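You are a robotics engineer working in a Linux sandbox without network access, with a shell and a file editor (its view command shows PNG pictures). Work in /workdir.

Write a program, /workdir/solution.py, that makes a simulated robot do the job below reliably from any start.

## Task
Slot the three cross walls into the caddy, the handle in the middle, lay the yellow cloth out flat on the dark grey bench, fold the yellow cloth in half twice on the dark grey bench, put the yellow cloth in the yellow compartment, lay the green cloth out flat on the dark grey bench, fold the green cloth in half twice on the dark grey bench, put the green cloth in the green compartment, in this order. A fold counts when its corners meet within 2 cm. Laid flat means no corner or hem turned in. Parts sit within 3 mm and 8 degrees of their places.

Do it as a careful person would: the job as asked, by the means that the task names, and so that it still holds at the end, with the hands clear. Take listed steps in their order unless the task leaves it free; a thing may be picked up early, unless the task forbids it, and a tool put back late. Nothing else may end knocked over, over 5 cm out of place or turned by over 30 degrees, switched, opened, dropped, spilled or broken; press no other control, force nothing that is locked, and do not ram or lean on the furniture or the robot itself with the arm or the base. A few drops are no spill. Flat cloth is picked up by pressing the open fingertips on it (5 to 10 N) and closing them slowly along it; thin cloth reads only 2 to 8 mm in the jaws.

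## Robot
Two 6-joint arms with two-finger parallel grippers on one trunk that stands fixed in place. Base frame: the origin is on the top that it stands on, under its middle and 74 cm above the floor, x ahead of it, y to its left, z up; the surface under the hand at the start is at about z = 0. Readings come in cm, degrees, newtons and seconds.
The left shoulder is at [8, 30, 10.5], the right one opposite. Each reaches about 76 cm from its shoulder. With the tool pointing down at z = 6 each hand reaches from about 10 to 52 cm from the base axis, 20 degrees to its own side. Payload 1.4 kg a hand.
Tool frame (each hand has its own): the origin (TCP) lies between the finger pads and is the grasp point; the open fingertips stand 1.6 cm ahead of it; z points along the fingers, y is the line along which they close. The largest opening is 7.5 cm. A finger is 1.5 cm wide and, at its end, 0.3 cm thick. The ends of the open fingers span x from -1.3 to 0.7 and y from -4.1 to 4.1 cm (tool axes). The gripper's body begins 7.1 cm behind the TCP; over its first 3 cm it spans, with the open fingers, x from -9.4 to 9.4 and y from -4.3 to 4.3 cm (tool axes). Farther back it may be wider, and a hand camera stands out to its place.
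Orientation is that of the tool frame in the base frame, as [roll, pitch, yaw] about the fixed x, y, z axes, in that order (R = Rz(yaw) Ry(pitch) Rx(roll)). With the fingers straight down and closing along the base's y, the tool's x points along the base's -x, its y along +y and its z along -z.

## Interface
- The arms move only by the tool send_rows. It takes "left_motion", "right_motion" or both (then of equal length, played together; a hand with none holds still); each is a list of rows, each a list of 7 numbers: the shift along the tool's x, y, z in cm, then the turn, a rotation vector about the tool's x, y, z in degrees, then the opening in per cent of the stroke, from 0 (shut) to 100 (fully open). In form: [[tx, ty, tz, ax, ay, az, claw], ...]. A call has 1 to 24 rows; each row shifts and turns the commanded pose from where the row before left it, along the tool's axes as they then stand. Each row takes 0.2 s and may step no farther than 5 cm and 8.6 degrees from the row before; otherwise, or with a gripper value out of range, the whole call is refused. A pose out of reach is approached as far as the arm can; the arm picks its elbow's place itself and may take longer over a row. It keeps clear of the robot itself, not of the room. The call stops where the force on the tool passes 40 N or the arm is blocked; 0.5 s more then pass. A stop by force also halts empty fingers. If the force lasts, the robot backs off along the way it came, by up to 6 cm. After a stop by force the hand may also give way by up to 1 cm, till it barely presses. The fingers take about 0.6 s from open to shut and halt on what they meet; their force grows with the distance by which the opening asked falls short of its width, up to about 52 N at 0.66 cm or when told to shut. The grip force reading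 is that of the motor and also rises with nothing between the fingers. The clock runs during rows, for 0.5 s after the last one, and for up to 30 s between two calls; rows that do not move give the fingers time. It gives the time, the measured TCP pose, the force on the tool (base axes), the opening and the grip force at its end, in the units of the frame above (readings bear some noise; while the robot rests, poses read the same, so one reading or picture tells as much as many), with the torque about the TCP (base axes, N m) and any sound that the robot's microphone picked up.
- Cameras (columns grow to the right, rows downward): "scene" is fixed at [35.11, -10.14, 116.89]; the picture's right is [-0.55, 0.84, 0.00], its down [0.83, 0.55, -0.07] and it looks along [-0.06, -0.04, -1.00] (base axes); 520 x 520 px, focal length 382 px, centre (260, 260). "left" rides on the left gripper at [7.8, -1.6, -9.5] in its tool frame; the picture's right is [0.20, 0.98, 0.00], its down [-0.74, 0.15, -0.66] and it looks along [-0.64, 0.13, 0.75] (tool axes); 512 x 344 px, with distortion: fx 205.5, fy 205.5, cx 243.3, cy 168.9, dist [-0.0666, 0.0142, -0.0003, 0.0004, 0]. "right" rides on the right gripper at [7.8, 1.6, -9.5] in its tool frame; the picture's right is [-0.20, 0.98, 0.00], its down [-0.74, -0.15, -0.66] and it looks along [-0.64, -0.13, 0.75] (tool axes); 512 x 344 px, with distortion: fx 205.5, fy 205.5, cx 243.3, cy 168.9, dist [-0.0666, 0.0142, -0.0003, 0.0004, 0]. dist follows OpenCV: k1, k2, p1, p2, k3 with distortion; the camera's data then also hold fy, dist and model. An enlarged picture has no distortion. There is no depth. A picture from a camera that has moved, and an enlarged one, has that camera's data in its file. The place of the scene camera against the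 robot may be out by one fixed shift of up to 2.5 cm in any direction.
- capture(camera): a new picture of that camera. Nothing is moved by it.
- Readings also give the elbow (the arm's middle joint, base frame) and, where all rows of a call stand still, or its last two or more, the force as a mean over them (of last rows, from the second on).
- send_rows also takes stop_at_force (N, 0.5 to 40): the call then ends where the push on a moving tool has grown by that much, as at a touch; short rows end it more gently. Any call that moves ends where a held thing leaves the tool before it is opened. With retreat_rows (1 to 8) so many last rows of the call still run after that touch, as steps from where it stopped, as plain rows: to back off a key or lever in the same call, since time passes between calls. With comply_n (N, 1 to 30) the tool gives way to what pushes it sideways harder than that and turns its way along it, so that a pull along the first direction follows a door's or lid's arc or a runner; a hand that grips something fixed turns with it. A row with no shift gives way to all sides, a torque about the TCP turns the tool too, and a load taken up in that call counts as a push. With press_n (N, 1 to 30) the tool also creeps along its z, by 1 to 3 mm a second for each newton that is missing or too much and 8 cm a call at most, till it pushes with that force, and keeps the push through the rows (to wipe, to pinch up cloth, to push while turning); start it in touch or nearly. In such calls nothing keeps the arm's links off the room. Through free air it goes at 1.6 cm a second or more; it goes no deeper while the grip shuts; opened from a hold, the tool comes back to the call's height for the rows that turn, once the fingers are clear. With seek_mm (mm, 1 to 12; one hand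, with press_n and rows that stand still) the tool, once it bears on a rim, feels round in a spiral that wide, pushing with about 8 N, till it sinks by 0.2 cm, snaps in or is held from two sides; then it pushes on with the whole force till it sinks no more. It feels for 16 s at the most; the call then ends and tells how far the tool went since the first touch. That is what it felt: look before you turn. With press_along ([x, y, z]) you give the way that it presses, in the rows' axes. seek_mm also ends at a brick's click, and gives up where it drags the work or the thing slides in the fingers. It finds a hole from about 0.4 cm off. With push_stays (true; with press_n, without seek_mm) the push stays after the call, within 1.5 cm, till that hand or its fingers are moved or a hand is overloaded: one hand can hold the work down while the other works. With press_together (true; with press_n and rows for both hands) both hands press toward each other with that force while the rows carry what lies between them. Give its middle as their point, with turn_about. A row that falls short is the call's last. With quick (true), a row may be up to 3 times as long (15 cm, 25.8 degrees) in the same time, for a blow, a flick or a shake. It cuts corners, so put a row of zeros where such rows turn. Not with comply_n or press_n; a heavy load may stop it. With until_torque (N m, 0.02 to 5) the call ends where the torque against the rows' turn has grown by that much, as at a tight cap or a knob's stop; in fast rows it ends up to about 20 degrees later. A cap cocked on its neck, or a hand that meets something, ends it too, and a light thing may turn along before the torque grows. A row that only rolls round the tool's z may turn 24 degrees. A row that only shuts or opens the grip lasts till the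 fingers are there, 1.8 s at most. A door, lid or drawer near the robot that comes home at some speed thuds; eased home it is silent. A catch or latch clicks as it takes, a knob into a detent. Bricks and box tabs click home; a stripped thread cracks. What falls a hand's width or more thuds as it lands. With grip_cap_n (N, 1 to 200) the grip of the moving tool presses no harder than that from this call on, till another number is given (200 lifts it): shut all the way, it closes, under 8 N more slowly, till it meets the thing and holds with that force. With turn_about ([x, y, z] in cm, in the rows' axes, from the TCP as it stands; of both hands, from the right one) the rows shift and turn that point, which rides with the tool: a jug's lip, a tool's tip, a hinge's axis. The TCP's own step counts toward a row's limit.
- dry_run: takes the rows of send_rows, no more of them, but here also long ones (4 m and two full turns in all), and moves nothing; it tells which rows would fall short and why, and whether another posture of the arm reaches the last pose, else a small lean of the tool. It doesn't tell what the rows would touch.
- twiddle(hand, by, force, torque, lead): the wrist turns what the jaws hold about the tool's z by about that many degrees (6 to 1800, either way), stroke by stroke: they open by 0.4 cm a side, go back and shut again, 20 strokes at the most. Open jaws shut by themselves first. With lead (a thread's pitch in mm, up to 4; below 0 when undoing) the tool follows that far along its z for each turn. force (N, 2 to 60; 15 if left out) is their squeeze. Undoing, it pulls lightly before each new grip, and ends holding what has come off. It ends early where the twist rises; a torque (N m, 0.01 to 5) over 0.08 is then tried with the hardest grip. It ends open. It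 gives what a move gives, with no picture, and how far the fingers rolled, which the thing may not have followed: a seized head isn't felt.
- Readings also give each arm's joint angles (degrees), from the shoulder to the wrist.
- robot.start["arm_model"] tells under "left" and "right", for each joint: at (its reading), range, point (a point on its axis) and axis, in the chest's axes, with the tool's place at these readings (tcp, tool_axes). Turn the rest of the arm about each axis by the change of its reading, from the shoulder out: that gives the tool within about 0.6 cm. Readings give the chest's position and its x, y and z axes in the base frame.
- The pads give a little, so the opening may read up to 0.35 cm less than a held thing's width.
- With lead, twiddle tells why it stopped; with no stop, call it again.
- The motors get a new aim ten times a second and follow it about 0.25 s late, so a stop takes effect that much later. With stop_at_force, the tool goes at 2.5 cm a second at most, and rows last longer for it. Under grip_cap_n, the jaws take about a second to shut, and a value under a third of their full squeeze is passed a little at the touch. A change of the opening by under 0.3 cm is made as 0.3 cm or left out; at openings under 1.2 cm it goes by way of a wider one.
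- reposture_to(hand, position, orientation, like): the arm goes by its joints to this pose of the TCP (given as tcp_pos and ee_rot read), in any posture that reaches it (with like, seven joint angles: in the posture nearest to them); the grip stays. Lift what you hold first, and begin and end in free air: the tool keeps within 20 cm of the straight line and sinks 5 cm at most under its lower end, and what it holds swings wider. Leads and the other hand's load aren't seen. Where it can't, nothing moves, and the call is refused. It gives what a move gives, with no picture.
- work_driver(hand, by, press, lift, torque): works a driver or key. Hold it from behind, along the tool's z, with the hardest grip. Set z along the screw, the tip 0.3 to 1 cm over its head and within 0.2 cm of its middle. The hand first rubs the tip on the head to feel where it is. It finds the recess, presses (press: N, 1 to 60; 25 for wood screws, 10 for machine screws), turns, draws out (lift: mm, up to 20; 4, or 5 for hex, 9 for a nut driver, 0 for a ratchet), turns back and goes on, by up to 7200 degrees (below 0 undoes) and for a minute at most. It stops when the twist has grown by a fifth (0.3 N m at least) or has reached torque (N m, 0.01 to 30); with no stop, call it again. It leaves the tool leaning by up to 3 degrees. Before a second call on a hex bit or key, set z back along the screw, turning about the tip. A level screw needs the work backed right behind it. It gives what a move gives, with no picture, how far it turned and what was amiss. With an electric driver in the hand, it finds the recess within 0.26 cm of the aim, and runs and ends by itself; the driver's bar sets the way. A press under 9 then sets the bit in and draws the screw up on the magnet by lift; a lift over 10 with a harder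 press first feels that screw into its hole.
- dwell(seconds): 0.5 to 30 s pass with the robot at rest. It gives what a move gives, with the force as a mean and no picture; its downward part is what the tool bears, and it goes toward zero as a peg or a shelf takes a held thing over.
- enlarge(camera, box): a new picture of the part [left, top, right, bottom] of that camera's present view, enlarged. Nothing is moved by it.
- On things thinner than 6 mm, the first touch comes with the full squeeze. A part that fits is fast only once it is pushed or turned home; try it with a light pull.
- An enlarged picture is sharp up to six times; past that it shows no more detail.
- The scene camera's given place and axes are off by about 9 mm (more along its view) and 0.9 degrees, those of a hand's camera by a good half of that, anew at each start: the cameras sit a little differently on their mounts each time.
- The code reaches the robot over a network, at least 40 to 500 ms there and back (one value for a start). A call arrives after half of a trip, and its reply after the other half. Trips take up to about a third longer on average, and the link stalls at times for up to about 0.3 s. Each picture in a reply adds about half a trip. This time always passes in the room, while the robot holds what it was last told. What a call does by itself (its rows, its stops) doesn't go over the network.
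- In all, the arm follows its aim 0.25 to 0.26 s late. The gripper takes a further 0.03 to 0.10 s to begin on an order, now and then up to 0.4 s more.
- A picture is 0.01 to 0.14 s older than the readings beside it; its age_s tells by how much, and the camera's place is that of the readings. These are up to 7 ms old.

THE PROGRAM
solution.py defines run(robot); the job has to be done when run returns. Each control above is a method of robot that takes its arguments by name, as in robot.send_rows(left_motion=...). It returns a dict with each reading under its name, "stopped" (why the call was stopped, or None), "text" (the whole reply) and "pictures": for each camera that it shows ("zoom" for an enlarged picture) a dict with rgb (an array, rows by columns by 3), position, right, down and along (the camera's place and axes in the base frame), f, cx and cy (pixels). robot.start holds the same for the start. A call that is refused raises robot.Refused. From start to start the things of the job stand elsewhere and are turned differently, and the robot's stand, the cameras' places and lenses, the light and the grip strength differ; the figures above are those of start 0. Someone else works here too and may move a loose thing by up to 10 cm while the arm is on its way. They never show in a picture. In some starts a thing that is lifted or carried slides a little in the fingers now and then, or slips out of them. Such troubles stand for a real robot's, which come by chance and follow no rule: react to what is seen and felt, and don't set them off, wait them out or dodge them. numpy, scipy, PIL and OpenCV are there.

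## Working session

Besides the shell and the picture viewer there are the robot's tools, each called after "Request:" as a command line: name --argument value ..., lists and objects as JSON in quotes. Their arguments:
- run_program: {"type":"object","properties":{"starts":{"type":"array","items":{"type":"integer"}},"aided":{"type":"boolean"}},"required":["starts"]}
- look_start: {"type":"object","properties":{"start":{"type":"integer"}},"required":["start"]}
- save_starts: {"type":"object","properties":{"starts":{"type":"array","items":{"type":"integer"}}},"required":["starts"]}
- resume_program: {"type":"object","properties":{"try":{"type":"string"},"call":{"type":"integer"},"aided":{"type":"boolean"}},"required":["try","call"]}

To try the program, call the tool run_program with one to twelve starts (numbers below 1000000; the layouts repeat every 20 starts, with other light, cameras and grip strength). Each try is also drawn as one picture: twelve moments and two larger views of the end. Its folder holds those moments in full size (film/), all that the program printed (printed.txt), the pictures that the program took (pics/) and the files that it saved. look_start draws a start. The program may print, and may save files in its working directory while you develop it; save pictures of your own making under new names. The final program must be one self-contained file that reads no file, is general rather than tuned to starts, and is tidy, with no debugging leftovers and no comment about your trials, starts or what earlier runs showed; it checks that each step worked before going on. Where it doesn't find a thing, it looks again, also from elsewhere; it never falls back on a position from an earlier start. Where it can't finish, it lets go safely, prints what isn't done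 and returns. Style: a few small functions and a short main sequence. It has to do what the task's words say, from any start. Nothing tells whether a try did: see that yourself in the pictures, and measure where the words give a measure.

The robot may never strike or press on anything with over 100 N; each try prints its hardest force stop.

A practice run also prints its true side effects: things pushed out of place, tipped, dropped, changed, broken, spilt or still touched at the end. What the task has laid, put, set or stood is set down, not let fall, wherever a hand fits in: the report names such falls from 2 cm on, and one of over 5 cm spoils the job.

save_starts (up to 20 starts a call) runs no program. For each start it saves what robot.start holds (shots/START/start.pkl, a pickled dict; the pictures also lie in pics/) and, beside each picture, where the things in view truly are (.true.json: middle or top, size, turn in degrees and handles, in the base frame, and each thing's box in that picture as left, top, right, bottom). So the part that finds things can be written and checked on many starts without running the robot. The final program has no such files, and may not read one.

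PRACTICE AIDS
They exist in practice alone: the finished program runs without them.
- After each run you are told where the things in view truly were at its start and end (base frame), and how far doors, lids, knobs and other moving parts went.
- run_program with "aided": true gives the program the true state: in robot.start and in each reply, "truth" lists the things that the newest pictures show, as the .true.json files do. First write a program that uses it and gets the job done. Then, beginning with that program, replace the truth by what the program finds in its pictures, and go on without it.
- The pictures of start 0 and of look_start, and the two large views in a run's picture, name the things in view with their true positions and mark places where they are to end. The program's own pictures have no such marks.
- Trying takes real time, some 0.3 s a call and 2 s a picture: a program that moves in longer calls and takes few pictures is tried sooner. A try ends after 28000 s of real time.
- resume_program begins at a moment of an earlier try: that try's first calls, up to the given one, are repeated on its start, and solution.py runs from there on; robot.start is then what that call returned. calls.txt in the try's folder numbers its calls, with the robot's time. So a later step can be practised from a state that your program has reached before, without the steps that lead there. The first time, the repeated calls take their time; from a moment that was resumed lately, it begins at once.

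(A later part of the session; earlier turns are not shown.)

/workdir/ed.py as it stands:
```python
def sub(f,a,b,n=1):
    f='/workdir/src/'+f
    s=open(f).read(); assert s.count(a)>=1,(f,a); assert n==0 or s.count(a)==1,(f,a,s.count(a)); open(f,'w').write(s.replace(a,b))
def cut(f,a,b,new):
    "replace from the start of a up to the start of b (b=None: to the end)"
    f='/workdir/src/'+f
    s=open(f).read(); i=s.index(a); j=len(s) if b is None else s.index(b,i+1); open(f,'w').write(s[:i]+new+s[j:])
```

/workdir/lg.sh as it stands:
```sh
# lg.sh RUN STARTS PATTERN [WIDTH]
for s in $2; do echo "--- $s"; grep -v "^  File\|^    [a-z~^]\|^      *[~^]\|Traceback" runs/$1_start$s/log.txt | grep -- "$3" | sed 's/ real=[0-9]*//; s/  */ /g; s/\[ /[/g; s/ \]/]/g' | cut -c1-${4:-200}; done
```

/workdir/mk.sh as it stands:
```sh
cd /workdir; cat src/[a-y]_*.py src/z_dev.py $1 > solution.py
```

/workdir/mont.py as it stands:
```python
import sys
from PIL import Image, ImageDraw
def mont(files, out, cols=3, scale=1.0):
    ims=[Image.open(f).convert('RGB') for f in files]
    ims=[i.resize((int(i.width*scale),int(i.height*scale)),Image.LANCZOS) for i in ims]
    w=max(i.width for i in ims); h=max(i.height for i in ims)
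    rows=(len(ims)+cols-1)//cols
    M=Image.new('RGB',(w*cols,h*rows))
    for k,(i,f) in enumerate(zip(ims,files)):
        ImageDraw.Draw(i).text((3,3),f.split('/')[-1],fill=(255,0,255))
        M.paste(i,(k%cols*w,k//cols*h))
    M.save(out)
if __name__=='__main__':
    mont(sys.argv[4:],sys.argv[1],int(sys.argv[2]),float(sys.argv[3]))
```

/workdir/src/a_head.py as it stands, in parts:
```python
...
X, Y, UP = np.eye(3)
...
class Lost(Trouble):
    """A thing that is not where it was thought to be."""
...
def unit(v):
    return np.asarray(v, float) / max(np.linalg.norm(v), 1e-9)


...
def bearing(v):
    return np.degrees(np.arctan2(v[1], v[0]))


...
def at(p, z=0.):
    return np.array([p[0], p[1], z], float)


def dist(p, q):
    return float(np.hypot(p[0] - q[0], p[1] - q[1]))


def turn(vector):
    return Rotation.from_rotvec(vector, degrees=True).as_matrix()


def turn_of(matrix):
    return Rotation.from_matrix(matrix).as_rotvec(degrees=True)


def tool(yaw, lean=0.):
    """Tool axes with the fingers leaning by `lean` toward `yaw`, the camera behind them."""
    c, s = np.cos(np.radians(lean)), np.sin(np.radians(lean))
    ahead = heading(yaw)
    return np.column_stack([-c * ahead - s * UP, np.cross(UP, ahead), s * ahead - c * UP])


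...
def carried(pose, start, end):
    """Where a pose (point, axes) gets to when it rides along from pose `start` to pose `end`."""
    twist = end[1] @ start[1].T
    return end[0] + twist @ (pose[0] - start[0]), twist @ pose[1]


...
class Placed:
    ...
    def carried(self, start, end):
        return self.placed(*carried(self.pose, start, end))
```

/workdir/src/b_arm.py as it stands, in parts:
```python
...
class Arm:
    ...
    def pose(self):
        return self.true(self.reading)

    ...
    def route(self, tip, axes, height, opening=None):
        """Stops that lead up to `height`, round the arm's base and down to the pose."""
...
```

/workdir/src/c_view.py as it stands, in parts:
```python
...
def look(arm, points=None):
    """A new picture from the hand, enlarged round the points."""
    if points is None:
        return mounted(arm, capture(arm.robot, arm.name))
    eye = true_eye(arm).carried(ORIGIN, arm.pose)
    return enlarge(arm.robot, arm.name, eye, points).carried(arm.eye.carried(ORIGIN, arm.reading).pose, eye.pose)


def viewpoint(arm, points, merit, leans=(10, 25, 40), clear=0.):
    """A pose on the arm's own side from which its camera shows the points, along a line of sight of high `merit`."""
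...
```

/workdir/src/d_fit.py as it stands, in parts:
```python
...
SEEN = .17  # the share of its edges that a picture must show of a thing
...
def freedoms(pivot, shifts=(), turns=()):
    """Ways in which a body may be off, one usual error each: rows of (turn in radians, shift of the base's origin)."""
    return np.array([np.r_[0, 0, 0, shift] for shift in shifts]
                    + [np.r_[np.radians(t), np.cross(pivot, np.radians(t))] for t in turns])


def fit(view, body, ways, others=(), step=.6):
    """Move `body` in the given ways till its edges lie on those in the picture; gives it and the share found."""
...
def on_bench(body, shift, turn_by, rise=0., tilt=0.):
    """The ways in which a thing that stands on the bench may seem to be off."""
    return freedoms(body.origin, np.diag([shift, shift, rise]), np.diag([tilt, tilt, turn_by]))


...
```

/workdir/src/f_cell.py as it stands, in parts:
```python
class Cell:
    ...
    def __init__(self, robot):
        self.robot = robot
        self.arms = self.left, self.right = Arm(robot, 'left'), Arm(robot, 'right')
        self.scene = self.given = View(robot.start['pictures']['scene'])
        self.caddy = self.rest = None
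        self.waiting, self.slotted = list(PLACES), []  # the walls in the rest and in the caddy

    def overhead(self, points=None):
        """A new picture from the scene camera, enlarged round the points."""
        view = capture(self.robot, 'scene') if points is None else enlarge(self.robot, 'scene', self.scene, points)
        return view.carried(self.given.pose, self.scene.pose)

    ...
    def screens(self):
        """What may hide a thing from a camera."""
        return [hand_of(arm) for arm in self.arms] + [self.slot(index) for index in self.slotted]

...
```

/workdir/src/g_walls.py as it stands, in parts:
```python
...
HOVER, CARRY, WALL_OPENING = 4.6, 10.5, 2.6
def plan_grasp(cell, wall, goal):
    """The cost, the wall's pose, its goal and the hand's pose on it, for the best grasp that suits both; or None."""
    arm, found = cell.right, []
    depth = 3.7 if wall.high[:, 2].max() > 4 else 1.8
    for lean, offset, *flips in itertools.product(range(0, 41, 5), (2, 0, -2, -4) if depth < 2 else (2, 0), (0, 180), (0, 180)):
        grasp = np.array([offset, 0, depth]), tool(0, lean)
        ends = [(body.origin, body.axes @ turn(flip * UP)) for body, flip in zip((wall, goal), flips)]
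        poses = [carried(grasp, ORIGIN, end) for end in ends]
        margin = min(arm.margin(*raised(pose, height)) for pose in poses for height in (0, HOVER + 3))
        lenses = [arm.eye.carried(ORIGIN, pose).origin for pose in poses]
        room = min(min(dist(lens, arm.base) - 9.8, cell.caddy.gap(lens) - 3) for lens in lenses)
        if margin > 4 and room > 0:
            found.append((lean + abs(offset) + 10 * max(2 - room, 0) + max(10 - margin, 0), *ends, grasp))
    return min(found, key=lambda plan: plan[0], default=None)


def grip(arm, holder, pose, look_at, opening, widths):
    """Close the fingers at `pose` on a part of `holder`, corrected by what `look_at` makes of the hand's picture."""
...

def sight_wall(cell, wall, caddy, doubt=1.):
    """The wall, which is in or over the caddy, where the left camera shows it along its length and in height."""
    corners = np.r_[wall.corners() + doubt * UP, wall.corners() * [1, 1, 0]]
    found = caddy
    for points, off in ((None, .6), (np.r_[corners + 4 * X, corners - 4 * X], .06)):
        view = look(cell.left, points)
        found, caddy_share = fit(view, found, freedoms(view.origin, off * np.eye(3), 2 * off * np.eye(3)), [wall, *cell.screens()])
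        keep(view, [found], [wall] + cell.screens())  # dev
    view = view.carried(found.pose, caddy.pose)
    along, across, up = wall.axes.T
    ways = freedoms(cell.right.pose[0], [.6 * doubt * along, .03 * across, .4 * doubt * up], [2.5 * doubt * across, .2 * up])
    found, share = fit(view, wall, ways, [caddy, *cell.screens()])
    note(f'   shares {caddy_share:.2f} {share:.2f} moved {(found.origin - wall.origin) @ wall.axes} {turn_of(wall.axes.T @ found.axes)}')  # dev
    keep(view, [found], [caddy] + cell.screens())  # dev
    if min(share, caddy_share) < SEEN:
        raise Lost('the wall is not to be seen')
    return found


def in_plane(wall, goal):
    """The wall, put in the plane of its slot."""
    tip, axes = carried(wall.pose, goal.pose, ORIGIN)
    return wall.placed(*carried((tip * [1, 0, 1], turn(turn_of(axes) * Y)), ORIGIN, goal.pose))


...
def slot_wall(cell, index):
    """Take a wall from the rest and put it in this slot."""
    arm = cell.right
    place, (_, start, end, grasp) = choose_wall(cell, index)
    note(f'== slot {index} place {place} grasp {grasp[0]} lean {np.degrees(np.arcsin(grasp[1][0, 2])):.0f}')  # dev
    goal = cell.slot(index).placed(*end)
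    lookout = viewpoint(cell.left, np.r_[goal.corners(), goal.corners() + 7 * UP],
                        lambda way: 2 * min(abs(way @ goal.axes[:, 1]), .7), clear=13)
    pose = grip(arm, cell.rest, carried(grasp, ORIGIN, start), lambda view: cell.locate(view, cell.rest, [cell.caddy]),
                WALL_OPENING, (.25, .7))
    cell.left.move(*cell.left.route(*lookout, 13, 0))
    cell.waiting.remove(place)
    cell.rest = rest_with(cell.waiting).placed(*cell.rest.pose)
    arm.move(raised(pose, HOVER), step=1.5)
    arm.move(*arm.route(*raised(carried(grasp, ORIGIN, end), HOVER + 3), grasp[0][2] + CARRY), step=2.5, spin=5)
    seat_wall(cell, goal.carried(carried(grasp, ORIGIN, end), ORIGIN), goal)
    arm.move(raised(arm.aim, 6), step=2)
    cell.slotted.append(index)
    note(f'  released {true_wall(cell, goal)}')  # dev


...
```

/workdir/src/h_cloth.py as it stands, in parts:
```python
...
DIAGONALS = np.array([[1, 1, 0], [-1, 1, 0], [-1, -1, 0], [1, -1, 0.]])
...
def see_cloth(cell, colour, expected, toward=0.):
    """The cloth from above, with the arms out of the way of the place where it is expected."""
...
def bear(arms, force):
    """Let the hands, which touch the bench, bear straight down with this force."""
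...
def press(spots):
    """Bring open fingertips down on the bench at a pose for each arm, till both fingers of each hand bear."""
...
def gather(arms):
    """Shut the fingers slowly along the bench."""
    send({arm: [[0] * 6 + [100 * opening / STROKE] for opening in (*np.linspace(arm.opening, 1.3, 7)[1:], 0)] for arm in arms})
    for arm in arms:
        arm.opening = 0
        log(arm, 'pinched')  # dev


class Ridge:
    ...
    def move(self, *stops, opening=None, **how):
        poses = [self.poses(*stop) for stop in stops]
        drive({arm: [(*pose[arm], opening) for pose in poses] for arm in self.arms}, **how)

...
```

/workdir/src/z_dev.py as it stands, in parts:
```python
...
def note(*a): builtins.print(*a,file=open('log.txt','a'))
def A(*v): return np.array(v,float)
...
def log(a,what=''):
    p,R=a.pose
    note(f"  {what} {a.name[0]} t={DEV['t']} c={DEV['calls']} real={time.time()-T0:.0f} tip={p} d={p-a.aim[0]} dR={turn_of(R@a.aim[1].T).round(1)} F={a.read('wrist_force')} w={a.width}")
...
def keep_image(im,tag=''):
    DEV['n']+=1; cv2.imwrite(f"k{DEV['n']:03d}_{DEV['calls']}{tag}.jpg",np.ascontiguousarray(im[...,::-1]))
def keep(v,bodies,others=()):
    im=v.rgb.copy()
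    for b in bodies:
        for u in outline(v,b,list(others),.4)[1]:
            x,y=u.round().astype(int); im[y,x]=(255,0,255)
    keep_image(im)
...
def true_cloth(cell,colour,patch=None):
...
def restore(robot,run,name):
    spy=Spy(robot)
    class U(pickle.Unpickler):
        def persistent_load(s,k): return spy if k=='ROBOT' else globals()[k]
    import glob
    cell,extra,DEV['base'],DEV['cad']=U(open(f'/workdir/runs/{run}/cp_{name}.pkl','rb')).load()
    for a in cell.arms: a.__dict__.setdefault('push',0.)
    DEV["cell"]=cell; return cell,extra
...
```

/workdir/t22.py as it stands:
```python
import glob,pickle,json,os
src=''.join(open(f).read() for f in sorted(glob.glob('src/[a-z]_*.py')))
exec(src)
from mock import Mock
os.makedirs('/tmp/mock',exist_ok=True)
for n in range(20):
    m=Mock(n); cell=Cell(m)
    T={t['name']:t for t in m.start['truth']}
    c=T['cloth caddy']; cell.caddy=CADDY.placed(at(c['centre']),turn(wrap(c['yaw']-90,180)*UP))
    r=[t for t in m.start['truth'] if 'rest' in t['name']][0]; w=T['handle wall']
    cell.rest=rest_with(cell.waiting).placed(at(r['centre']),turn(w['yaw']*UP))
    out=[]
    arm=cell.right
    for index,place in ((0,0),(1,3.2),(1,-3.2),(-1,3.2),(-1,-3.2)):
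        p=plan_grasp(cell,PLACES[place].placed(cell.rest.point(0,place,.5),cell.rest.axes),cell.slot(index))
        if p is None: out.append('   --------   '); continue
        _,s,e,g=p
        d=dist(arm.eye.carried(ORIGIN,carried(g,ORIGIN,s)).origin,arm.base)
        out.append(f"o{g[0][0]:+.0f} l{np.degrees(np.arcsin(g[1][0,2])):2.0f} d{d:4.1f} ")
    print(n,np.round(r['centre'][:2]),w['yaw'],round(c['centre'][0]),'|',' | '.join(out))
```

View /workdir/v/m.png

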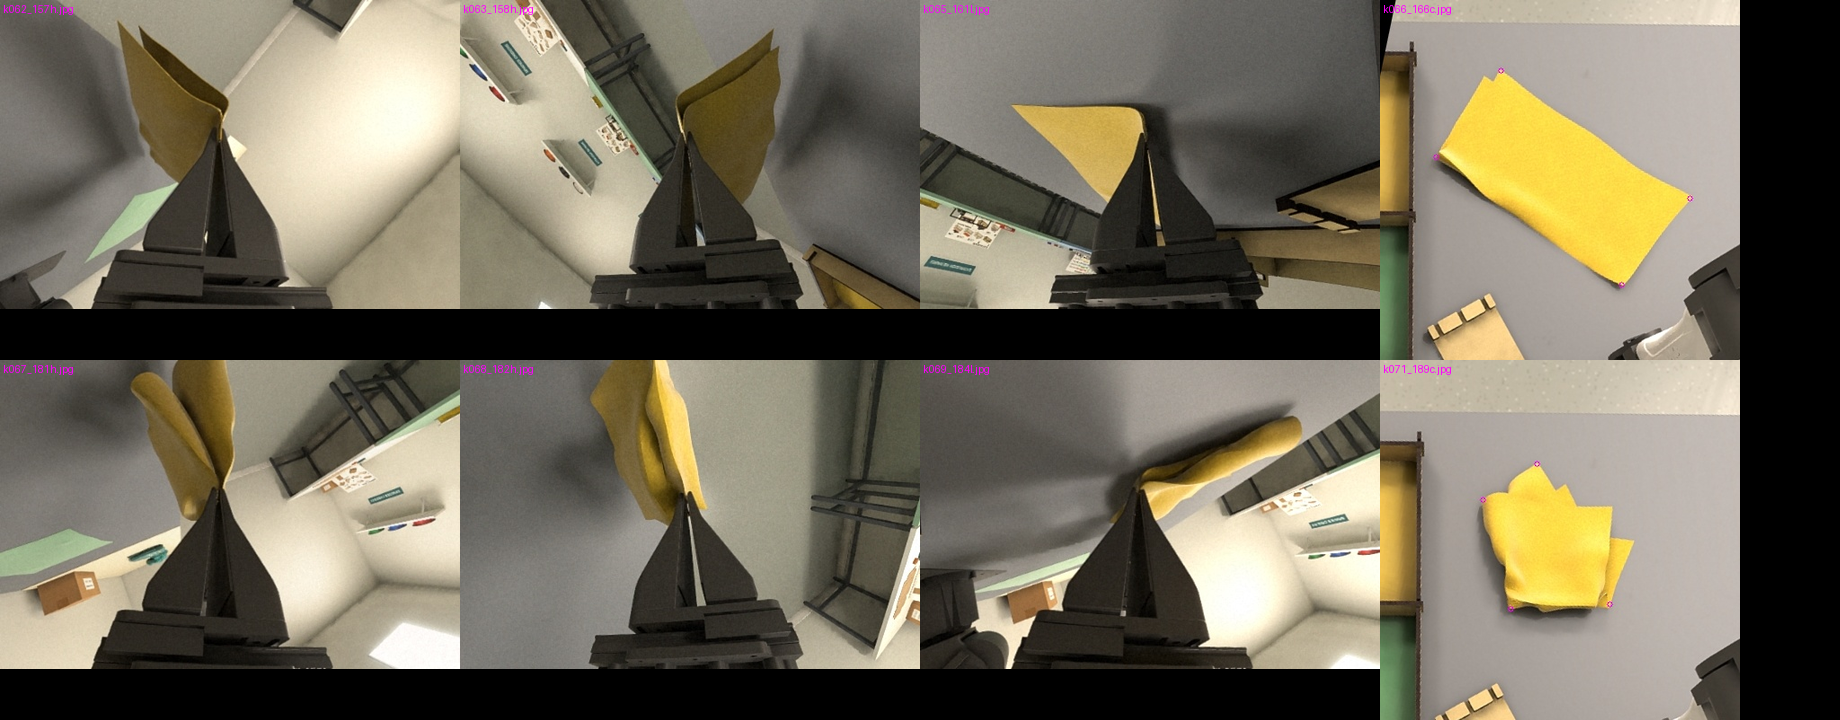

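```bash
cd /workdir; cp -r src old/src5; PYTHONPATH=. python3 - <<'E'
from ed import *
sub('g_walls.py',"itertools.product(range(0, 41, 5), (2, 0, -2, -4) if depth < 2 else (2, 0), (0, 180), (0, 180))","itertools.product(range(0, 46, 5), range(2, -7 if depth < 2 else -1, -2), (0, 180), (0, 180))")
sub('g_walls.py',"for height in (0, HOVER + 3))","for height in (0, HOVER + 1))")
sub('g_walls.py',"max(10 - margin, 0), *ends","max(22 - margin, 0), *ends")
cut('g_walls.py','def sight_wall','def in_plane','''def watch_slot(cell, goal):
    """Bring the left camera to where it sees the slot from the side, and find the caddy in its picture."""
    arm, corners = cell.left, np.r_[goal.corners(), goal.corners() + 7 * UP]
    arm.move(*arm.route(*viewpoint(arm, corners, lambda way: 2 * min(abs(way @ goal.axes[:, 1]), .7), clear=13), 13, 0))
    cell.watched = cell.caddy
    for points, off in ((None, .6), (np.r_[corners + 5 * X, corners - 5 * X], .15)):
        view = look(arm, points)
        cell.watched, share = fit(view, cell.watched, freedoms(view.origin, off * np.eye(3), 2 * off * np.eye(3)), cell.screens())
        note(f'   watch share {share:.2f} {cell.watched.origin - cell.caddy.origin} {turn_of(cell.watched.axes @ cell.caddy.axes.T)}')  # dev
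        keep(view, [cell.watched], cell.screens())  # dev


def sight_wall(cell, wall, caddy, doubt=1.):
    """The wall, which is in or over the caddy, where the left camera shows it along its length and in height."""
    corners = np.r_[wall.corners() + doubt * UP, wall.corners() * [1, 1, 0]]
    view = look(cell.left, np.r_[corners + 4 * X, corners - 4 * X])
    others = [wall.carried(caddy.pose, cell.watched.pose), *cell.screens()]
    fits = [fit(view, cell.watched, on_bench(cell.watched, off, off), others) for off in (.04, .4)]
    cell.watched, caddy_share = fits[fits[1][1] > 1.15 * fits[0][1]]
    keep(view, [cell.watched], others)  # dev
    view = view.carried(cell.watched.pose, caddy.pose)
    along, across, up = wall.axes.T
    ways = freedoms(cell.right.pose[0], [.6 * doubt * along, .03 * across, .4 * doubt * up], [2.5 * doubt * across, .2 * up])
    found, share = fit(view, wall, ways, [caddy, *cell.screens()])
    note(f'   shares {fits[0][1]:.2f} {fits[1][1]:.2f} {share:.2f} moved {(found.origin - wall.origin) @ wall.axes} {turn_of(wall.axes.T @ found.axes)}')  # dev
    keep(view, [found], [caddy] + cell.screens())  # dev
    if share < SEEN:
        raise Lost('the wall is not to be seen')
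    return found


''')
cut('g_walls.py',"    lookout = viewpoint(","    pose = grip(arm, cell.rest","    watch_slot(cell, goal)\n")
sub('g_walls.py',"    cell.left.move(*cell.left.route(*lookout, 13, 0))\n","")
sub('f_cell.py',"self.caddy = self.rest = None","self.caddy = self.rest = self.watched = None  # watched: the caddy as the left camera sees it")
E
sed -i 's/cell.rest=rest_with/cell.rest=rest_with/' t22.py; python3 t22.py
cat > e18.py <<'E'
def truth(cell,tag):
    cell.overhead(A(32,-22,0)+24*DIAGONALS); note('  ',tag,true_cloth(cell,'yellow'))
def nudge(cell,p,by,force=3):
    arm=cell.right; R=tool(bearing(p-arm.base))
    arm.move(*arm.route(p+2*UP,R,6,0)); arm.move((p+.3*UP,R),step=.8); bear([arm],force); log(arm,'on')
    arm.move((p+.3*UP+by,R),step=.4); log(arm,'slid'); bear([arm],0); arm.move((at(arm.pose[0],5),),step=2)
def flip1(cell,patch,opening=4.5,out=1.,tilt=35):
    arm=cell.right
    far,near=patch.corners[:2].mean(0),patch.corners[2:].mean(0); way=unit(near-far); L=dist(far,near)
    inner=opening-out; p0=far+(inner-opening/2)*way; yaw=bearing(way)+90; ax=np.cross(UP,way)
    R=turn(-2*ax)@tool(yaw)
    arm.move(*arm.route(p0+3*UP,R,9,opening)); press({arm:(p0+.1*UP,R)}); keep_image(look(arm).rgb,'p')
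    gather([arm]); keep_image(look(arm).rgb,'g'); note('   pinched',true_cloth(cell,'yellow')); p0=at(arm.pose[0]); bear([arm],0)
    run=L-2*inner
    stops=[(p0+run/2*(1-np.cos(np.radians(a)))*way+(1.2*a/180+.45*run*np.sin(np.radians(a)))*UP,turn(tilt*min(a/150,1)*ax)@tool(yaw)) for a in range(15,181,15)]
    for k in (0,3,6,9):
        arm.move(*stops[k:k+3],step=1.2,spin=4); log(arm,f'arc{k}'); keep_image(look(arm).rgb,'a'); keep_image(look(cell.left).rgb,'b'); note('   arc',true_cloth(cell,'yellow'))
    arm.move((None,None,2.5),grip=.8); keep_image(look(arm).rgb,'o'); keep_image(look(cell.left).rgb,'b')
    arm.move((arm.aim[0]+3.5*way+1*UP,),(arm.aim[0]+4*way+7*UP,),step=1.2)
def run(robot):
    cell,extra=restore(robot,'032_start12','once'); DEV['colour']='yellow'
    try:
        p=see_cloth(cell,'yellow',A(32,-22,0),-35)
        q=p.corners[3]+p.axes@A(-3,3,0)
        nudge(cell,q,1.5*p.axes[:,0]); truth(cell,'out')
        nudge(cell,q+1.5*p.axes[:,0],-1.5*p.axes[:,0]); truth(cell,'back')
        p=see_cloth(cell,'yellow',A(32,-22,0),-35)
        cell.left.move(*cell.left.route(A(22,2,12),tool(-50,20),13))
        flip1(cell,p)
        p=see_cloth(cell,'yellow',A(32,-22,0),-35)
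    except Exception: note(traceback.format_exc())
E
bash mk.sh e18.py; python3 mock.py 12 1500
```

```text
0 [ 28. -15.] 165.0 31 | o+0 l20 d22.5  | o-4 l40 d18.4  | o-6 l35 d24.8  | o+0 l 5 d20.4  | o+0 l 5 d26.3 
1 [ 20. -16.] 155.0 31 | o+0 l15 d21.1  | o-4 l35 d20.1  | o-6 l35 d26.7  | o+0 l 5 d17.7  | o+0 l 5 d24.1 
2 [ 31. -23.] 157.0 26 | o+0 l15 d20.2  | o-2 l30 d15.6  | o-2 l30 d21.6  | o+0 l 5 d18.5  | o+0 l 5 d23.8 
3 [ 27. -16.] 162.0 31 | o+0 l20 d21.9  | o-4 l40 d18.2  | o+0 l45 d24.7  | o+0 l 5 d19.6  | o+0 l 5 d25.6 
4 [ 23. -24.] -143.0 26 | o+2 l10 d10.4  | o+2 l30 d10.0  |    --------    | o+0 l 0 d11.9  | o+2 l 0 d11.5 
5 [ 31. -19.] -143.0 26 | o+0 l15 d16.6  | o-2 l30 d14.4  | o-2 l30 d12.2  | o+0 l 5 d19.3  | o+0 l 5 d17.7 
6 [ 27. -20.] 165.0 26 | o+0 l15 d18.4  | o-2 l30 d14.2  | o-2 l30 d20.4  | o+0 l 5 d16.3  | o+0 l 5 d22.0 
7 [ 26. -15.] -145.0 26 | o+0 l15 d14.4  | o+0 l30 d12.3  | o-2 l30 d11.8  | o+0 l 5 d15.8  | o+0 l 5 d16.8 
8 [ 22. -15.] -157.0 26 | o+0 l15 d13.5  | o+0 l30 d 9.9  | o-2 l30 d13.8  | o+0 l 5 d12.9  | o+0 l 5 d16.9 
9 [ 23. -15.] -176.0 26 | o+0 l15 d17.7  | o-2 l30 d13.2  | o-2 l30 d19.4  | o+0 l 5 d15.9  | o+0 l 5 d21.3 
10 [ 30. -20.] 174.0 26 | o+0 l15 d18.7  | o-2 l30 d13.7  | o-2 l30 d19.2  | o+0 l 5 d17.6  | o+0 l 5 d22.2 
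11 [ 32. -18.] 176.0 31 | o+0 l20 d20.9  | o-4 l40 d14.8  | o-4 l40 d20.6  | o+0 l 5 d20.4  | o+0 l 5 d24.9 
12 [ 30. -25.] -157.0 26 | o+0 l15 d13.8  | o-2 l30 d11.5  | o+0 l30 d11.6  | o+0 l 5 d16.4  | o+0 l 5 d15.1 
13 [ 29. -16.] -151.0 31 | o+0 l20 d16.0  | o-2 l40 d11.8  | o-2 l40 d13.2  | o+0 l 5 d18.1  | o+0 l 5 d19.0 
14 [ 26. -16.] -152.0 26 | o+0 l15 d14.6  | o+0 l30 d12.1  | o-2 l30 d12.6  | o+0 l 5 d15.7  | o+0 l 5 d17.4 
15 [ 33. -17.] -171.0 31 | o+0 l20 d20.8  | o-4 l40 d14.0  | o-4 l40 d18.1  | o+0 l 5 d21.6  | o+0 l 5 d24.5 
16 [ 34. -15.] 162.0 31 | o+0 l20 d27.1  | o-4 l40 d22.2  |    --------    | o+0 l 5 d25.4  | o+0 l 5 d31.0 
17 [ 25. -14.] 176.0 31 | o+0 l20 d19.7  | o-4 l40 d15.4  | o-4 l40 d21.8  | o+0 l 5 d17.8  | o+0 l 5 d23.5 
18 [ 25. -14.] -172.0 26 | o+0 l15 d18.6  | o-2 l30 d13.8  | o-2 l30 d19.6  | o+0 l 5 d17.3  | o+0 l 5 d22.2 
19 [ 29. -22.] 147.0 26 | o+0 l15 d21.8  | o-2 l30 d18.2  | o-2 l30 d24.6  | o+0 l 5 d19.1  | o+0 l 5 d25.3 
[-0.2  0.1 -0.1] w=0.4
   pinched TRUE open 1.0 top 2.1 d [27.5 28.  28.1 28.4 39.4 39.9] corners [ 50.8 -73.5   0.1] [ 48.  -45.6   0.1] [ 19.8 -48.4   0.1] [ 22.8 -75.8   0.3]
  arc0 r t=90.8 c=44 real=1 tip=[15.49  8.68  6.35] d=[-25.57  23.73  -0.22] dR=[ 4.6  3.2 65.6] F=[-0.2  0.1 -0.1] w=0.4
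   arc TRUE open 1.0 top 2.1 d [27.5 28.  28.1 28.4 39.4 39.9] corners [ 50.8 -73.5   0.1] [ 48.  -45.6   0.1] [ 19.8 -48.4   0.1] [ 22.8 -75.8   0.3]
  arc3 r t=93.4 c=47 real=1 tip=[22.13  6.33  7.17] d=[-19.69  28.31  -2.3 ] dR=[ 3.1  4.8 65.6] F=[-0.2  0.1 -0.1] w=0.4
   arc TRUE open 1.0 top 2.1 d [27.5 28.  28.1 28.4 39.4 39.9] corners [ 50.8 -73.5   0.1] [ 48.  -45.6   0.1] [ 19.8 -48.4   0.1] [ 22.8 -75.8   0.3]
  arc6 r t=96.0 c=50 real=1 tip=[28.11  3.75  3.78] d=[-14.45  32.65  -3.39] dR=[ 3.5  4.6 65.3] F=[-0.2  0.1 -0.1] w=0.4
   arc TRUE open 1.0 top 2.1 d [27.5 28.  28.1 28.4 39.4 39.9] corners [ 50.8 -73.5   0.1] [ 48.  -45.6   0.1] [ 19.8 -48.4   0.1] [ 22.8 -75.8   0.3]
  arc9 r t=98.0 c=53 real=1 tip=[30.42  2.21 -3.  ] d=[-12.45  33.98  -4.2 ] dR=[ 1.8  4.  65.7] F=[-0.2  0.1 -0.1] w=0.4
   arc TRUE open 1.0 top 2.1 d [27.5 28.  28.1 28.4 39.4 39.9] corners [ 50.8 -73.5   0.1] [ 48.  -45.6   0.1] [ 19.8 -48.4   0.1] [ 22.8 -75.8   0.3]
  see yellow at [ 34.95 -59.99] 5.4 size [28.82 28.06] area 746 TRUE open 1.0 top 2.1 d [27.5 28.  28.1 28.4 39.4 39.9] corners [ 50.8 -73.5   0.1] [ 48.  -45.6   0.1] [ 19.8 -48.4   0.1] [ 22.8 -75.8   0.3] err [0.5 0.5 0.9 1.3]
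```

Request:
resume_program --try "032_start12" --call 179 --aided true

```text
start 12: the program ran to its end; ended at 433 s after 49 calls; force stops 0; side effects: none; picture: runs/038_start12/film.png
truly, at the start (base frame, cm): end wall middle [31.0, -28.2, 2.3], turned -157.0 degrees; handle wall middle [29.8, -25.2, 3.6], turned -157.0 degrees; end wall middle [28.6, -22.3, 2.3], turned -157.0 degrees; yellow cloth middle [34.8, -60.8, 0.1], its own corners [[50.5, -73.8, 0.1], [48.0, -45.9, 0.1], [19.7, -48.5, 0.1], [22.5, -75.9, 0.3]], 100% lying open; dark grey bench top [13.5, -29.0, 0.0], turned 90.0 degrees; yellow compartment top [35.4, 5.5, 0.5], turned 90.0 degrees; green cloth middle [12.9, -63.9, 1.2], its own corners [[7.0, -74.7, 0.2], [21.0, -71.8, 0.1], [21.6, -55.2, 0.1], [2.6, -53.2, 0.1]], 43% lying open; green compartment top [16.6, 5.5, 0.5], turned 90.0 degrees; wall rest middle [29.8, -25.2, 0.8], turned 113.0 degrees; cloth caddy middle [26.0, 5.5, 2.0], turned 90.0 degrees
truly, at the end (base frame, cm): end wall middle [44.8, 5.8, 2.3], turned -90.0 degrees; handle wall middle [26.0, 5.7, 3.6], turned -90.0 degrees; end wall middle [7.2, 5.7, 2.3], turned -90.0 degrees; yellow cloth middle [30.3, -26.5, 0.8], its own corners [[32.5, -36.0, 0.1], [28.9, -34.2, 4.5], [32.1, -29.3, 0.3], [29.7, -36.0, 0.1]], 29% lying open; dark grey bench top [13.5, -29.0, 0.0], turned 90.0 degrees; yellow compartment top [35.4, 5.7, 0.5], turned 90.0 degrees; green cloth middle [13.0, -63.8, 1.2], its own corners [[7.0, -74.7, 0.2], [21.1, -72.0, 0.1], [21.4, -54.3, 0.1], [2.5, -53.1, 0.1]], 45% lying open; green compartment top [16.6, 5.6, 0.5], turned 90.0 degrees; cloth caddy middle [26.0, 5.6, 2.0], turned 90.0 degrees; wall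 rest middle [11.2, -12.0, 0.8], turned 104.0 degrees
```

```bash
cd /workdir; bash lg.sh 038 12 "" 200; R=runs/038_start12; ls $R | grep "^k"| tr '\n' ' '; python3 mont.py v/m.png 5 0.75 $(ls $R/k*.jpg)
```

```text
--- 12
 see yellow at [32.61 -22.17] -34.5 size [14.74 28.83] area 384 TRUE open 0.55 top 1.4 d [0.1 0.8 27.8 27.9 28.2 28.2] corners [30. -38.1 0.2] [45.9 -14.9 0.2] [45.9 -14.8 0.1] [29.6 -37.4 0.1]
 on r t=355.8 c=5 tip=[29.43 -33.29 0.47] d=[0.29 0.28 0.17] dR=[0.8 -0.8 0.7] F=[0.8 -0.2 1.6] w=0.0
 slid r t=357.4 c=6 tip=[30.51 -34.17 0.47] d=[0.12 0.25 0.17] dR=[0.9 -0.3 0.2] F=[-3.7 1.8 -0.4] w=0.0
 out TRUE open 0.55 top 1.3 d [0.1 0.9 27.8 27.8 28.2 28.3] corners [30.1 -38.2 0.2] [45.9 -14.9 0.2] [45.9 -14.8 0.1] [29.7 -37.4 0.1]
 on r t=366.3 c=12 tip=[30.75 -34.41 0.45] d=[0.36 0.01 0.15] dR=[0.8 -1. -0.] F=[-0.5 0.4 2.] w=0.0
 slid r t=368.0 c=13 tip=[29.53 -33.56 0.31] d=[0.38 0.01 0.01] dR=[0.9 -0.5 -0.] F=[2.7 -1.8 0.1] w=0.0
 back TRUE open 0.54 top 1.4 d [0.2 0.8 27.8 28. 28.1 28.3] corners [29. -37.7 0.3] [45.8 -15.2 0.2] [45.9 -15. 0.1] [28.7 -37. 0.1]
 see yellow at [32.27 -21.98] -36.5 size [14.84 28.79] area 383 TRUE open 0.54 top 1.4 d [0.2 0.8 27.8 28. 28.1 28.3] corners [29. -37.7 0.3] [45.8 -15.2 0.2] [45.9 -15. 0.1] [28.7 -37. 0.1]
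 touch r t=390.1 c=24 tip=[39.71 -11.66 0.7] d=[0.15 -0.04 0.6] dR=[-0.1 -0.3 -0.] F=[-1.1 0.2 1.8] w=4.52
 level 0.21 push 8.0 r t=391.8 c=25 tip=[39.7 -11.78 0.02] d=[0.14 -0.16 -0.08] dR=[-0.3 -0.2 -0.2] F=[1.2 0.3 8.2] w=4.52
 level -0.12 push 8.0 r t=392.8 c=26 tip=[39.67 -11.72 0.03] d=[0.11 -0.1 -0.04] dR=[0.3 -0.6 -0.] F=[-3.1 -1.5 6.1] w=4.52
 level -0.05 push 8.6 r t=393.9 c=27 tip=[39.74 -11.84 0.04] d=[0.18 -0.22 -0.] dR=[-0. -0.2 -0.1] F=[0.5 0.9 7.2] w=4.52
 pinched r t=401.7 c=29 tip=[39.67 -11.76 0.1] d=[0.1 -0.14 0.06] dR=[0.6 0.2 -0.3] F=[0. 0.5 7.9] w=0.39
 pinched TRUE open 0.5 top 3.1 d [2. 2.8 25.6 26.3 27. 27.8] corners [32.4 -35.8 0.1] [45. -13.6 1.8] [46.1 -13.4 0.1] [29.6 -35.7 0.1]
 arc0 r t=406.5 c=32 tip=[37.89 -14.66 7.12] d=[0.04 -0.46 0.21] dR=[-0.5 0.1 -0.] F=[4.9 1.4 0.3] w=0.2
 arc TRUE open 0.45 top 10.2 d [2.8 3.5 23.7 25.1 25.2 26.6] corners [32.5 -35.9 0.1] [42.9 -16.6 9.2] [44.5 -14.8 6.7] [29.7 -35.9 0.1]
 arc3 r t=410.2 c=35 tip=[33.49 -20.56 10.24] d=[0.04 -0.47 0.29] dR=[-0.8 0.1 -0.3] F=[3.6 1.3 1.5] w=0.2
 arc TRUE open 0.34 top 13.2 d [2.8 3.4 17.4 18.7 19. 20.1] corners [32.5 -35.9 0.1] [38.4 -23. 12.7] [39.4 -22.9 9.4] [29.7 -35.9 0.1]
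 arc6 r t=414.0 c=38 tip=[29.14 -26.38 7.86] d=[0.08 -0.41 0.34] dR=[-0.6 0.5 -0.6] F=[2.7 -0.6 1.2] w=0.2
 arc TRUE open 0.29 top 12.0 d [2.8 6.8 8.4 8.9 12.6 13.2] corners [32.5 -35.9 0.1] [33.7 -29. 10.6] [32.6 -28.4 3.9] [29.7 -35.9 0.1]
 arc9 r t=417.3 c=41 tip=[26.94 -28.64 1.62] d=[-0.3 -0.23 0.42] dR=[-0.3 0.6 0.] F=[0.7 0.4 1.3] w=0.2
 arc TRUE open 0.29 top 4.3 d [2.8 4.5 5.5 5.9 6.7 7.1] corners [32.5 -35.9 0.1] [31.8 -31.9 3.9] [32. -29.2 0.3] [29.7 -35.9 0.1]
 see yellow at [30.15 -26.26] -34.2 size [14.52 15.93] area 190 TRUE open 0.29 top 4.5 d [2.8 4.8 6. 6.7 7.1 7.2] corners [32.5 -35.9 0.1] [28.8 -34.1 4.5] [32. -29.2 0.3] [29.7 -35.9 0.1]
k001_2c.jpg k002_18c.jpg k003_28p.jpg k004_30g.jpg k005_33a.jpg k006_34b.jpg k007_36a.jpg k008_37b.jpg k009_39a.jpg k010_40b.jpg k011_42a.jpg k012_43b.jpg k013_45o.jpg k014_46b.jpg k015_49c.jpg 
```

View /workdir/v/m.png

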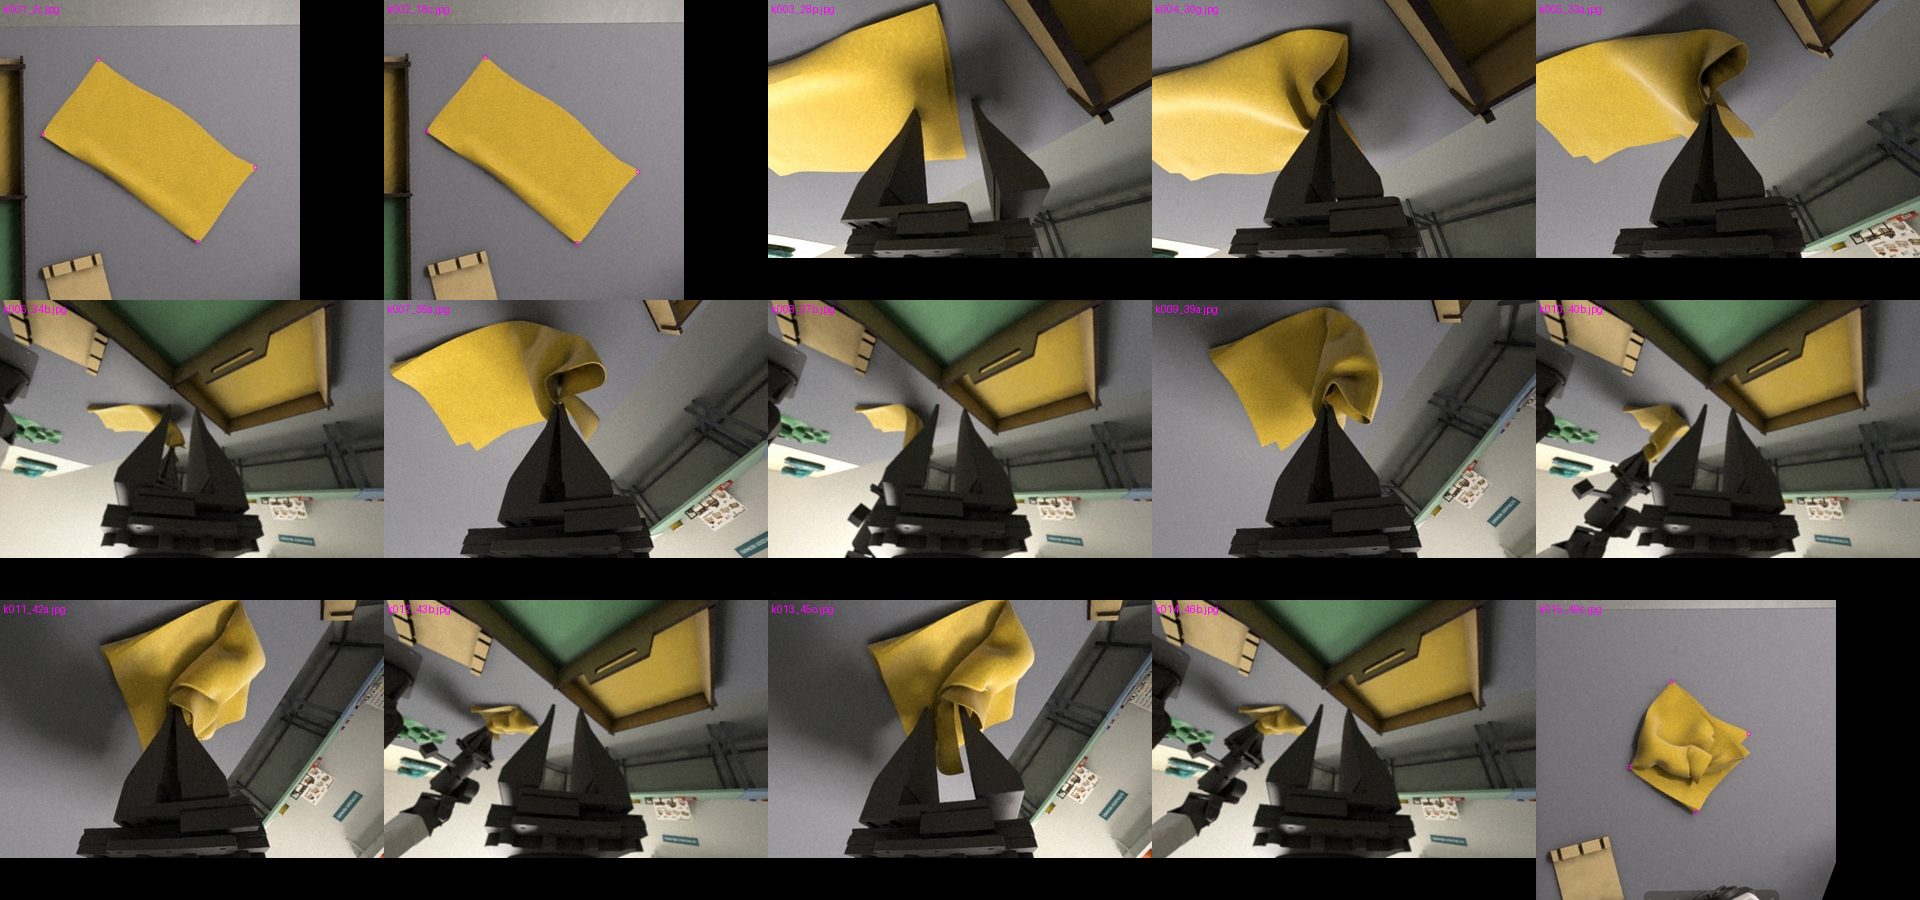

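```bash
cd /workdir; ls runs | tr '\n' ' '; echo; for f in e3.py e4.py e5.py e6.py; do echo "=== $f"; cat $f | cut -c1-220 | head -45; done
```

```text
002_start1 003_start0 004_start2 005_start0 006_start2 007_start2 008_start2 009_start2 010_start2 011_start2 011_start5 011_start7 012_start0 012_start1 012_start10 012_start11 012_start2 012_start3 012_start4 012_start5 012_start6 012_start7 012_start8 012_start9 013_start1 013_start10 013_start5 013_start6 014_start0 014_start1 014_start12 014_start13 014_start2 014_start4 014_start5 014_start8 015_start0 015_start1 015_start13 015_start2 015_start4 015_start8 016_start0 016_start2 016_start8 017_start0 017_start13 017_start17 017_start2 017_start5 017_start8 018_start8 019_start8 020_start8 021_start0 021_start2 021_start5 021_start8 022_start0 022_start1 022_start10 022_start11 022_start2 022_start3 022_start4 022_start5 022_start6 022_start7 022_start8 022_start9 023_start6 024_start6 025_start0 025_start12 025_start14 025_start15 025_start17 025_start18 025_start19 025_start6 026_start12 027_start12 028_start12 029_start12 030_start12 031_start12 032_start12 033_start12 034_start12 035_start12 036_start1 036_start2 036_start3 036_start4 036_start5 036_start7 036_start8 036_start9 037_start0 037_start10 037_start15 037_start3 037_start4 037_start6 037_start7 037_start9 038_start12 
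=== e3.py
def best(arm, tips, axis=None, w=.02):
    cand=[]
    az=bearing(tips[0]-arm.base)
    for yaw in az+np.arange(-110,111,10):
        leans=[]; cost=0
        for p in tips:
            ok=[l for l in range(0,45,5) if min(arm.margin(at(p,z),tool(yaw,l)) for z in (p[2]-1,p[2]+4))>8]
            if not ok: cost=1e9; break
            leans.append(ok[0]); cost+=ok[0]*.01/len(tips)
        if cost<1e9: cand.append((cost+w*abs(wrap(yaw+90-axis,180)),yaw,leans))
    return min(cand)[1:]
def carry(robot,a,p,q,axis,w0,h,over=0):
    u=unit(q-p); D=dist(p,q)
    pts=[at(p+(q-p)*s,z) for s,z in ((0,0),(.05,2),(.25,h*.8),(.5,h),(.75,h*.8),(.95,2.5),(1,.8))]
    yaw,leans=best(a,pts,axis); print('yaw',yaw,leans,'axis err',wrap(yaw+90-axis,180))
    R=[tool(yaw,l) for l in leans]
    a.move(*a.route(at(p,6),R[0],10),(at(p,1.5),R[0],w0)); settle([a]); log(a,'above')
    a.move((at(p,-.6),),step=1); log(a,'pressed')
    a.move((None,None,0),grip=.35); log(a,'shut')
    robot.capture(camera='right')
    a.move(*zip(pts[1:4],R[1:4]),step=2); log(a,'mid')
    robot.capture(camera='right')
    a.move(*zip(pts[4:],R[4:]),step=2); log(a,'end')
    robot.capture(camera='right')
    a.move((None,None,2.5),(at(q,5),),step=1.5)
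    robot.capture(camera='right')
    a.move(*a.route(A(35,-30,12),tool(0,10),10))
    return corners_of(dzoom(robot,A(7,-61,0),45),'green')
def run(robot):
    a=Arm(robot,'right'); log(a)
    C=corners_of(robot.start,'green')
    # own: 0 far +x, 1 near +x, 2 near -x, 3 far -x
    u=unit(C[2]-C[1]); v=unit(C[0]-C[1]); i=1.0
    C1=carry(robot,a,C[1]+i*u+i*v,C[2]-i*u+i*v,bearing(u),2.4,9)
    # second corner: find its inward direction
    n=unit(unit(at(C1[1]-C1[0]))+unit(at(C1[3]-C1[0])))
    C2=carry(robot,a,C1[0]+1.4*n,C1[3]-i*u-i*v,bearing(u),2.4,7)
=== e4.py
def run(robot):
    a=Arm(robot,'right')
    C=corners_of(robot.start,'green')
    for k,(cu,cv,ax,w0,pn) in ((1,(1.2,2.9,'v',4.5,0)),(2,(2.4,2.4,'d',4.5,0)),(3,(2.0,2.0,'p',3.4,0)),(0,(1.6,2.4,'v',3.4,7)),(1,(1.2,2.0,'v',2.6,7))):
        u=unit(at(C[(k+1)%4]-C[k])); v=unit(at(C[(k-1)%4]-C[k]))
        if k==0: u,v=v,u
        p=C[k]+cu*u+cv*v
        axis=bearing(dict(v=v,d=u+v,p=u-v)[ax])
        yaw,(l,)=best(a,[at(p)],axis); R=tool(yaw,l); p=p+.3*R[:,0]+.4*unit(at(p-a.base))
        zt=.2+max(0,dist(p,a.base)-25)*.04
        print(k,ax,'yaw',yaw,l,'axis err',wrap(yaw+90-axis,180))
        a.move(*a.route(at(p,4),R,6),(at(p,zt+1),R,w0)); settle([a])
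        a.move((at(p,zt-.5),),step=1); log(a,'pressed')
        hzoom(robot)
        if pn:
            dn=(R.T@-UP).tolist()
            a.reply=robot.send_rows(right_motion=[[0]*6+[w0/.075]]*4,press_n=pn,press_along=dn)
            a.reply=robot.send_rows(right_motion=[[0]*6+[w0/.075*(1-i/10)] for i in range(1,11)],press_n=pn,press_along=dn); a.opening=0; log(a,'shut'); print(a.reply['stopped'])
            a.anchor()
        else:
            safe(a.move,(None,None,1.3),grip=.6); log(a,'half')
            safe(a.move,(None,None,0),grip=2); log(a,'shut')
        corners_of(hzoom(robot),'green')
        safe(a.move,(at(p+unit(u+v)*1,4+zt),),step=1.5); log(a,'up')
        corners_of(hzoom(robot),'green')
        safe(a.move,(at(p,.6+zt),),(None,None,2.5),(at(p,3+zt),),step=1.5)
        C=corners_of(hzoom(robot),'green')
=== e5.py
def run(robot):
    a=Arm(robot,'right')
    p=A(7,-59,0); first=True
    for yaw,lean,roll,w0,depth,gs in ((-90,0,0,3.4,.5,.6),(-90,20,0,3.4,.5,.6),(-90,0,0,7,.5,.6),(-90,0,2,4.5,.5,.6),(-90,0,-2,4.5,.5,.6),(-90,20,2,4.5,.5,.6),(-90,20,-2,4.5,.5,.6),(-90,20,0,4.5,.15,.6),(-90,20,0,4.5,.5,
        R=turn(roll*heading(yaw))@tool(yaw,lean)
        zt=.35+.012*lean
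        if first: a.move(*a.route(at(p,4),R,6)); first=False
        a.move((at(p,2.5),R,w0),(at(p,zt+1),R,w0)); settle([a])
        a.move((at(p,zt-depth),),step=1); s=f"z={a.pose[0][2]:.2f} F={a.force} M={a.reply['right_moment']}"
        safe(a.move,(None,None,1.3),grip=gs); s+=f" | z={a.pose[0][2]:.2f} F={a.force[2]} M={a.reply['right_moment']}"
        safe(a.move,(None,None,0),grip=2); w=a.width
        hzoom(robot)
        safe(a.move,(at(p,3+zt),),step=1.5)
        print(lean,roll,w0,depth,gs,s,'w',w,a.width,a.reply['t'])
        safe(a.move,(at(p,.8+zt),),(at(p,.2+zt),None,1.5),(None,None,6),(at(p,2+zt),),step=1.5)
=== e6.py
def rollM(a):
    R=a.pose[1]; ax=unit(np.cross(UP,R[:,1])); return float(np.array(a.reply[a.name+'_moment'])@ax), float(np.degrees(np.arcsin(R[2,1])))
def run(robot):
    a=Arm(robot,'right')
    C=corners_of(robot.start,'green'); corners_of(robot.start,'yellow')
    for p,yaw,lean in ((A(26,-40,0),-25,0),(A(46,-32,0),60,15)):
        R=tool(yaw,lean)
        a.move(*a.route(at(p,4),R,10),(at(p,2),R,4.5)); settle([a])
        a.move((at(p,-.3+.03*lean),),step=1); log(a,'down')
        for roll in (0,1,2,4,2,0,-2,-4,-2,0):
            a.move((None,turn(roll*heading(yaw))@R))
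            print('roll',roll,'M %.2f read %.1f'%rollM(a),'z %.2f'%a.pose[0][2],a.force)
        a.move((at(p,6),))
    c=C.mean(0); p=at(c); yaw=bearing(p-a.base); R=tool(yaw,5)
    a.move(*a.route(at(p,4),R,10),(at(p,2),R,7.5)); settle([a])
    a.move((at(p,-.1),),step=1); log(a,'down'); print(rollM(a))
    q=p+A(0,8,0)
    a.move((at(q,-.1),),step=1.5); log(a,'slid')
    corners_of(dzoom(robot,c,70),'green')
    a.move((at(q,-.1),tool(yaw+45,5)),spin=4); log(a,'turned')
    corners_of(dzoom(robot,c,70),'green')
    a.move((at(p,-.1),R),step=1.5,spin=4); log(a,'back')
    a.move((at(p,8),))
    r=dzoom(robot,c,70); corners_of(r,'green'); corners_of(r,'yellow')
```

```bash
cd /workdir; python3 - <<'E'
import cv2,numpy as np
a=cv2.imread('runs/038_start12/k004_30g.jpg')[20:240,0:330]; b=cv2.imread('runs/038_start12/k009_39a.jpg')[0:220,60:390]
im=np.hstack([cv2.resize(x,None,fx=2.8,fy=2.8,interpolation=cv2.INTER_CUBIC) for x in (a,b)])
cv2.imwrite('v/m.png',im)
E
python3 -c "import mujoco" ; which gcc g++ cc clang; nproc; ls runs/038_start12/film | head -3
```

```text
2
00_345s.png
01_345s.png
02_365s.pngwhich: no gcc in (/usr/local/sbin:/usr/local/bin:/usr/sbin:/usr/bin:/sbin:/bin)
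which: no g++ in (/usr/local/sbin:/usr/local/bin:/usr/sbin:/usr/bin:/sbin:/bin)
which: no cc in (/usr/local/sbin:/usr/local/bin:/usr/sbin:/usr/bin:/sbin:/bin)
which: no clang in (/usr/local/sbin:/usr/local/bin:/usr/sbin:/usr/bin:/sbin:/bin)
```

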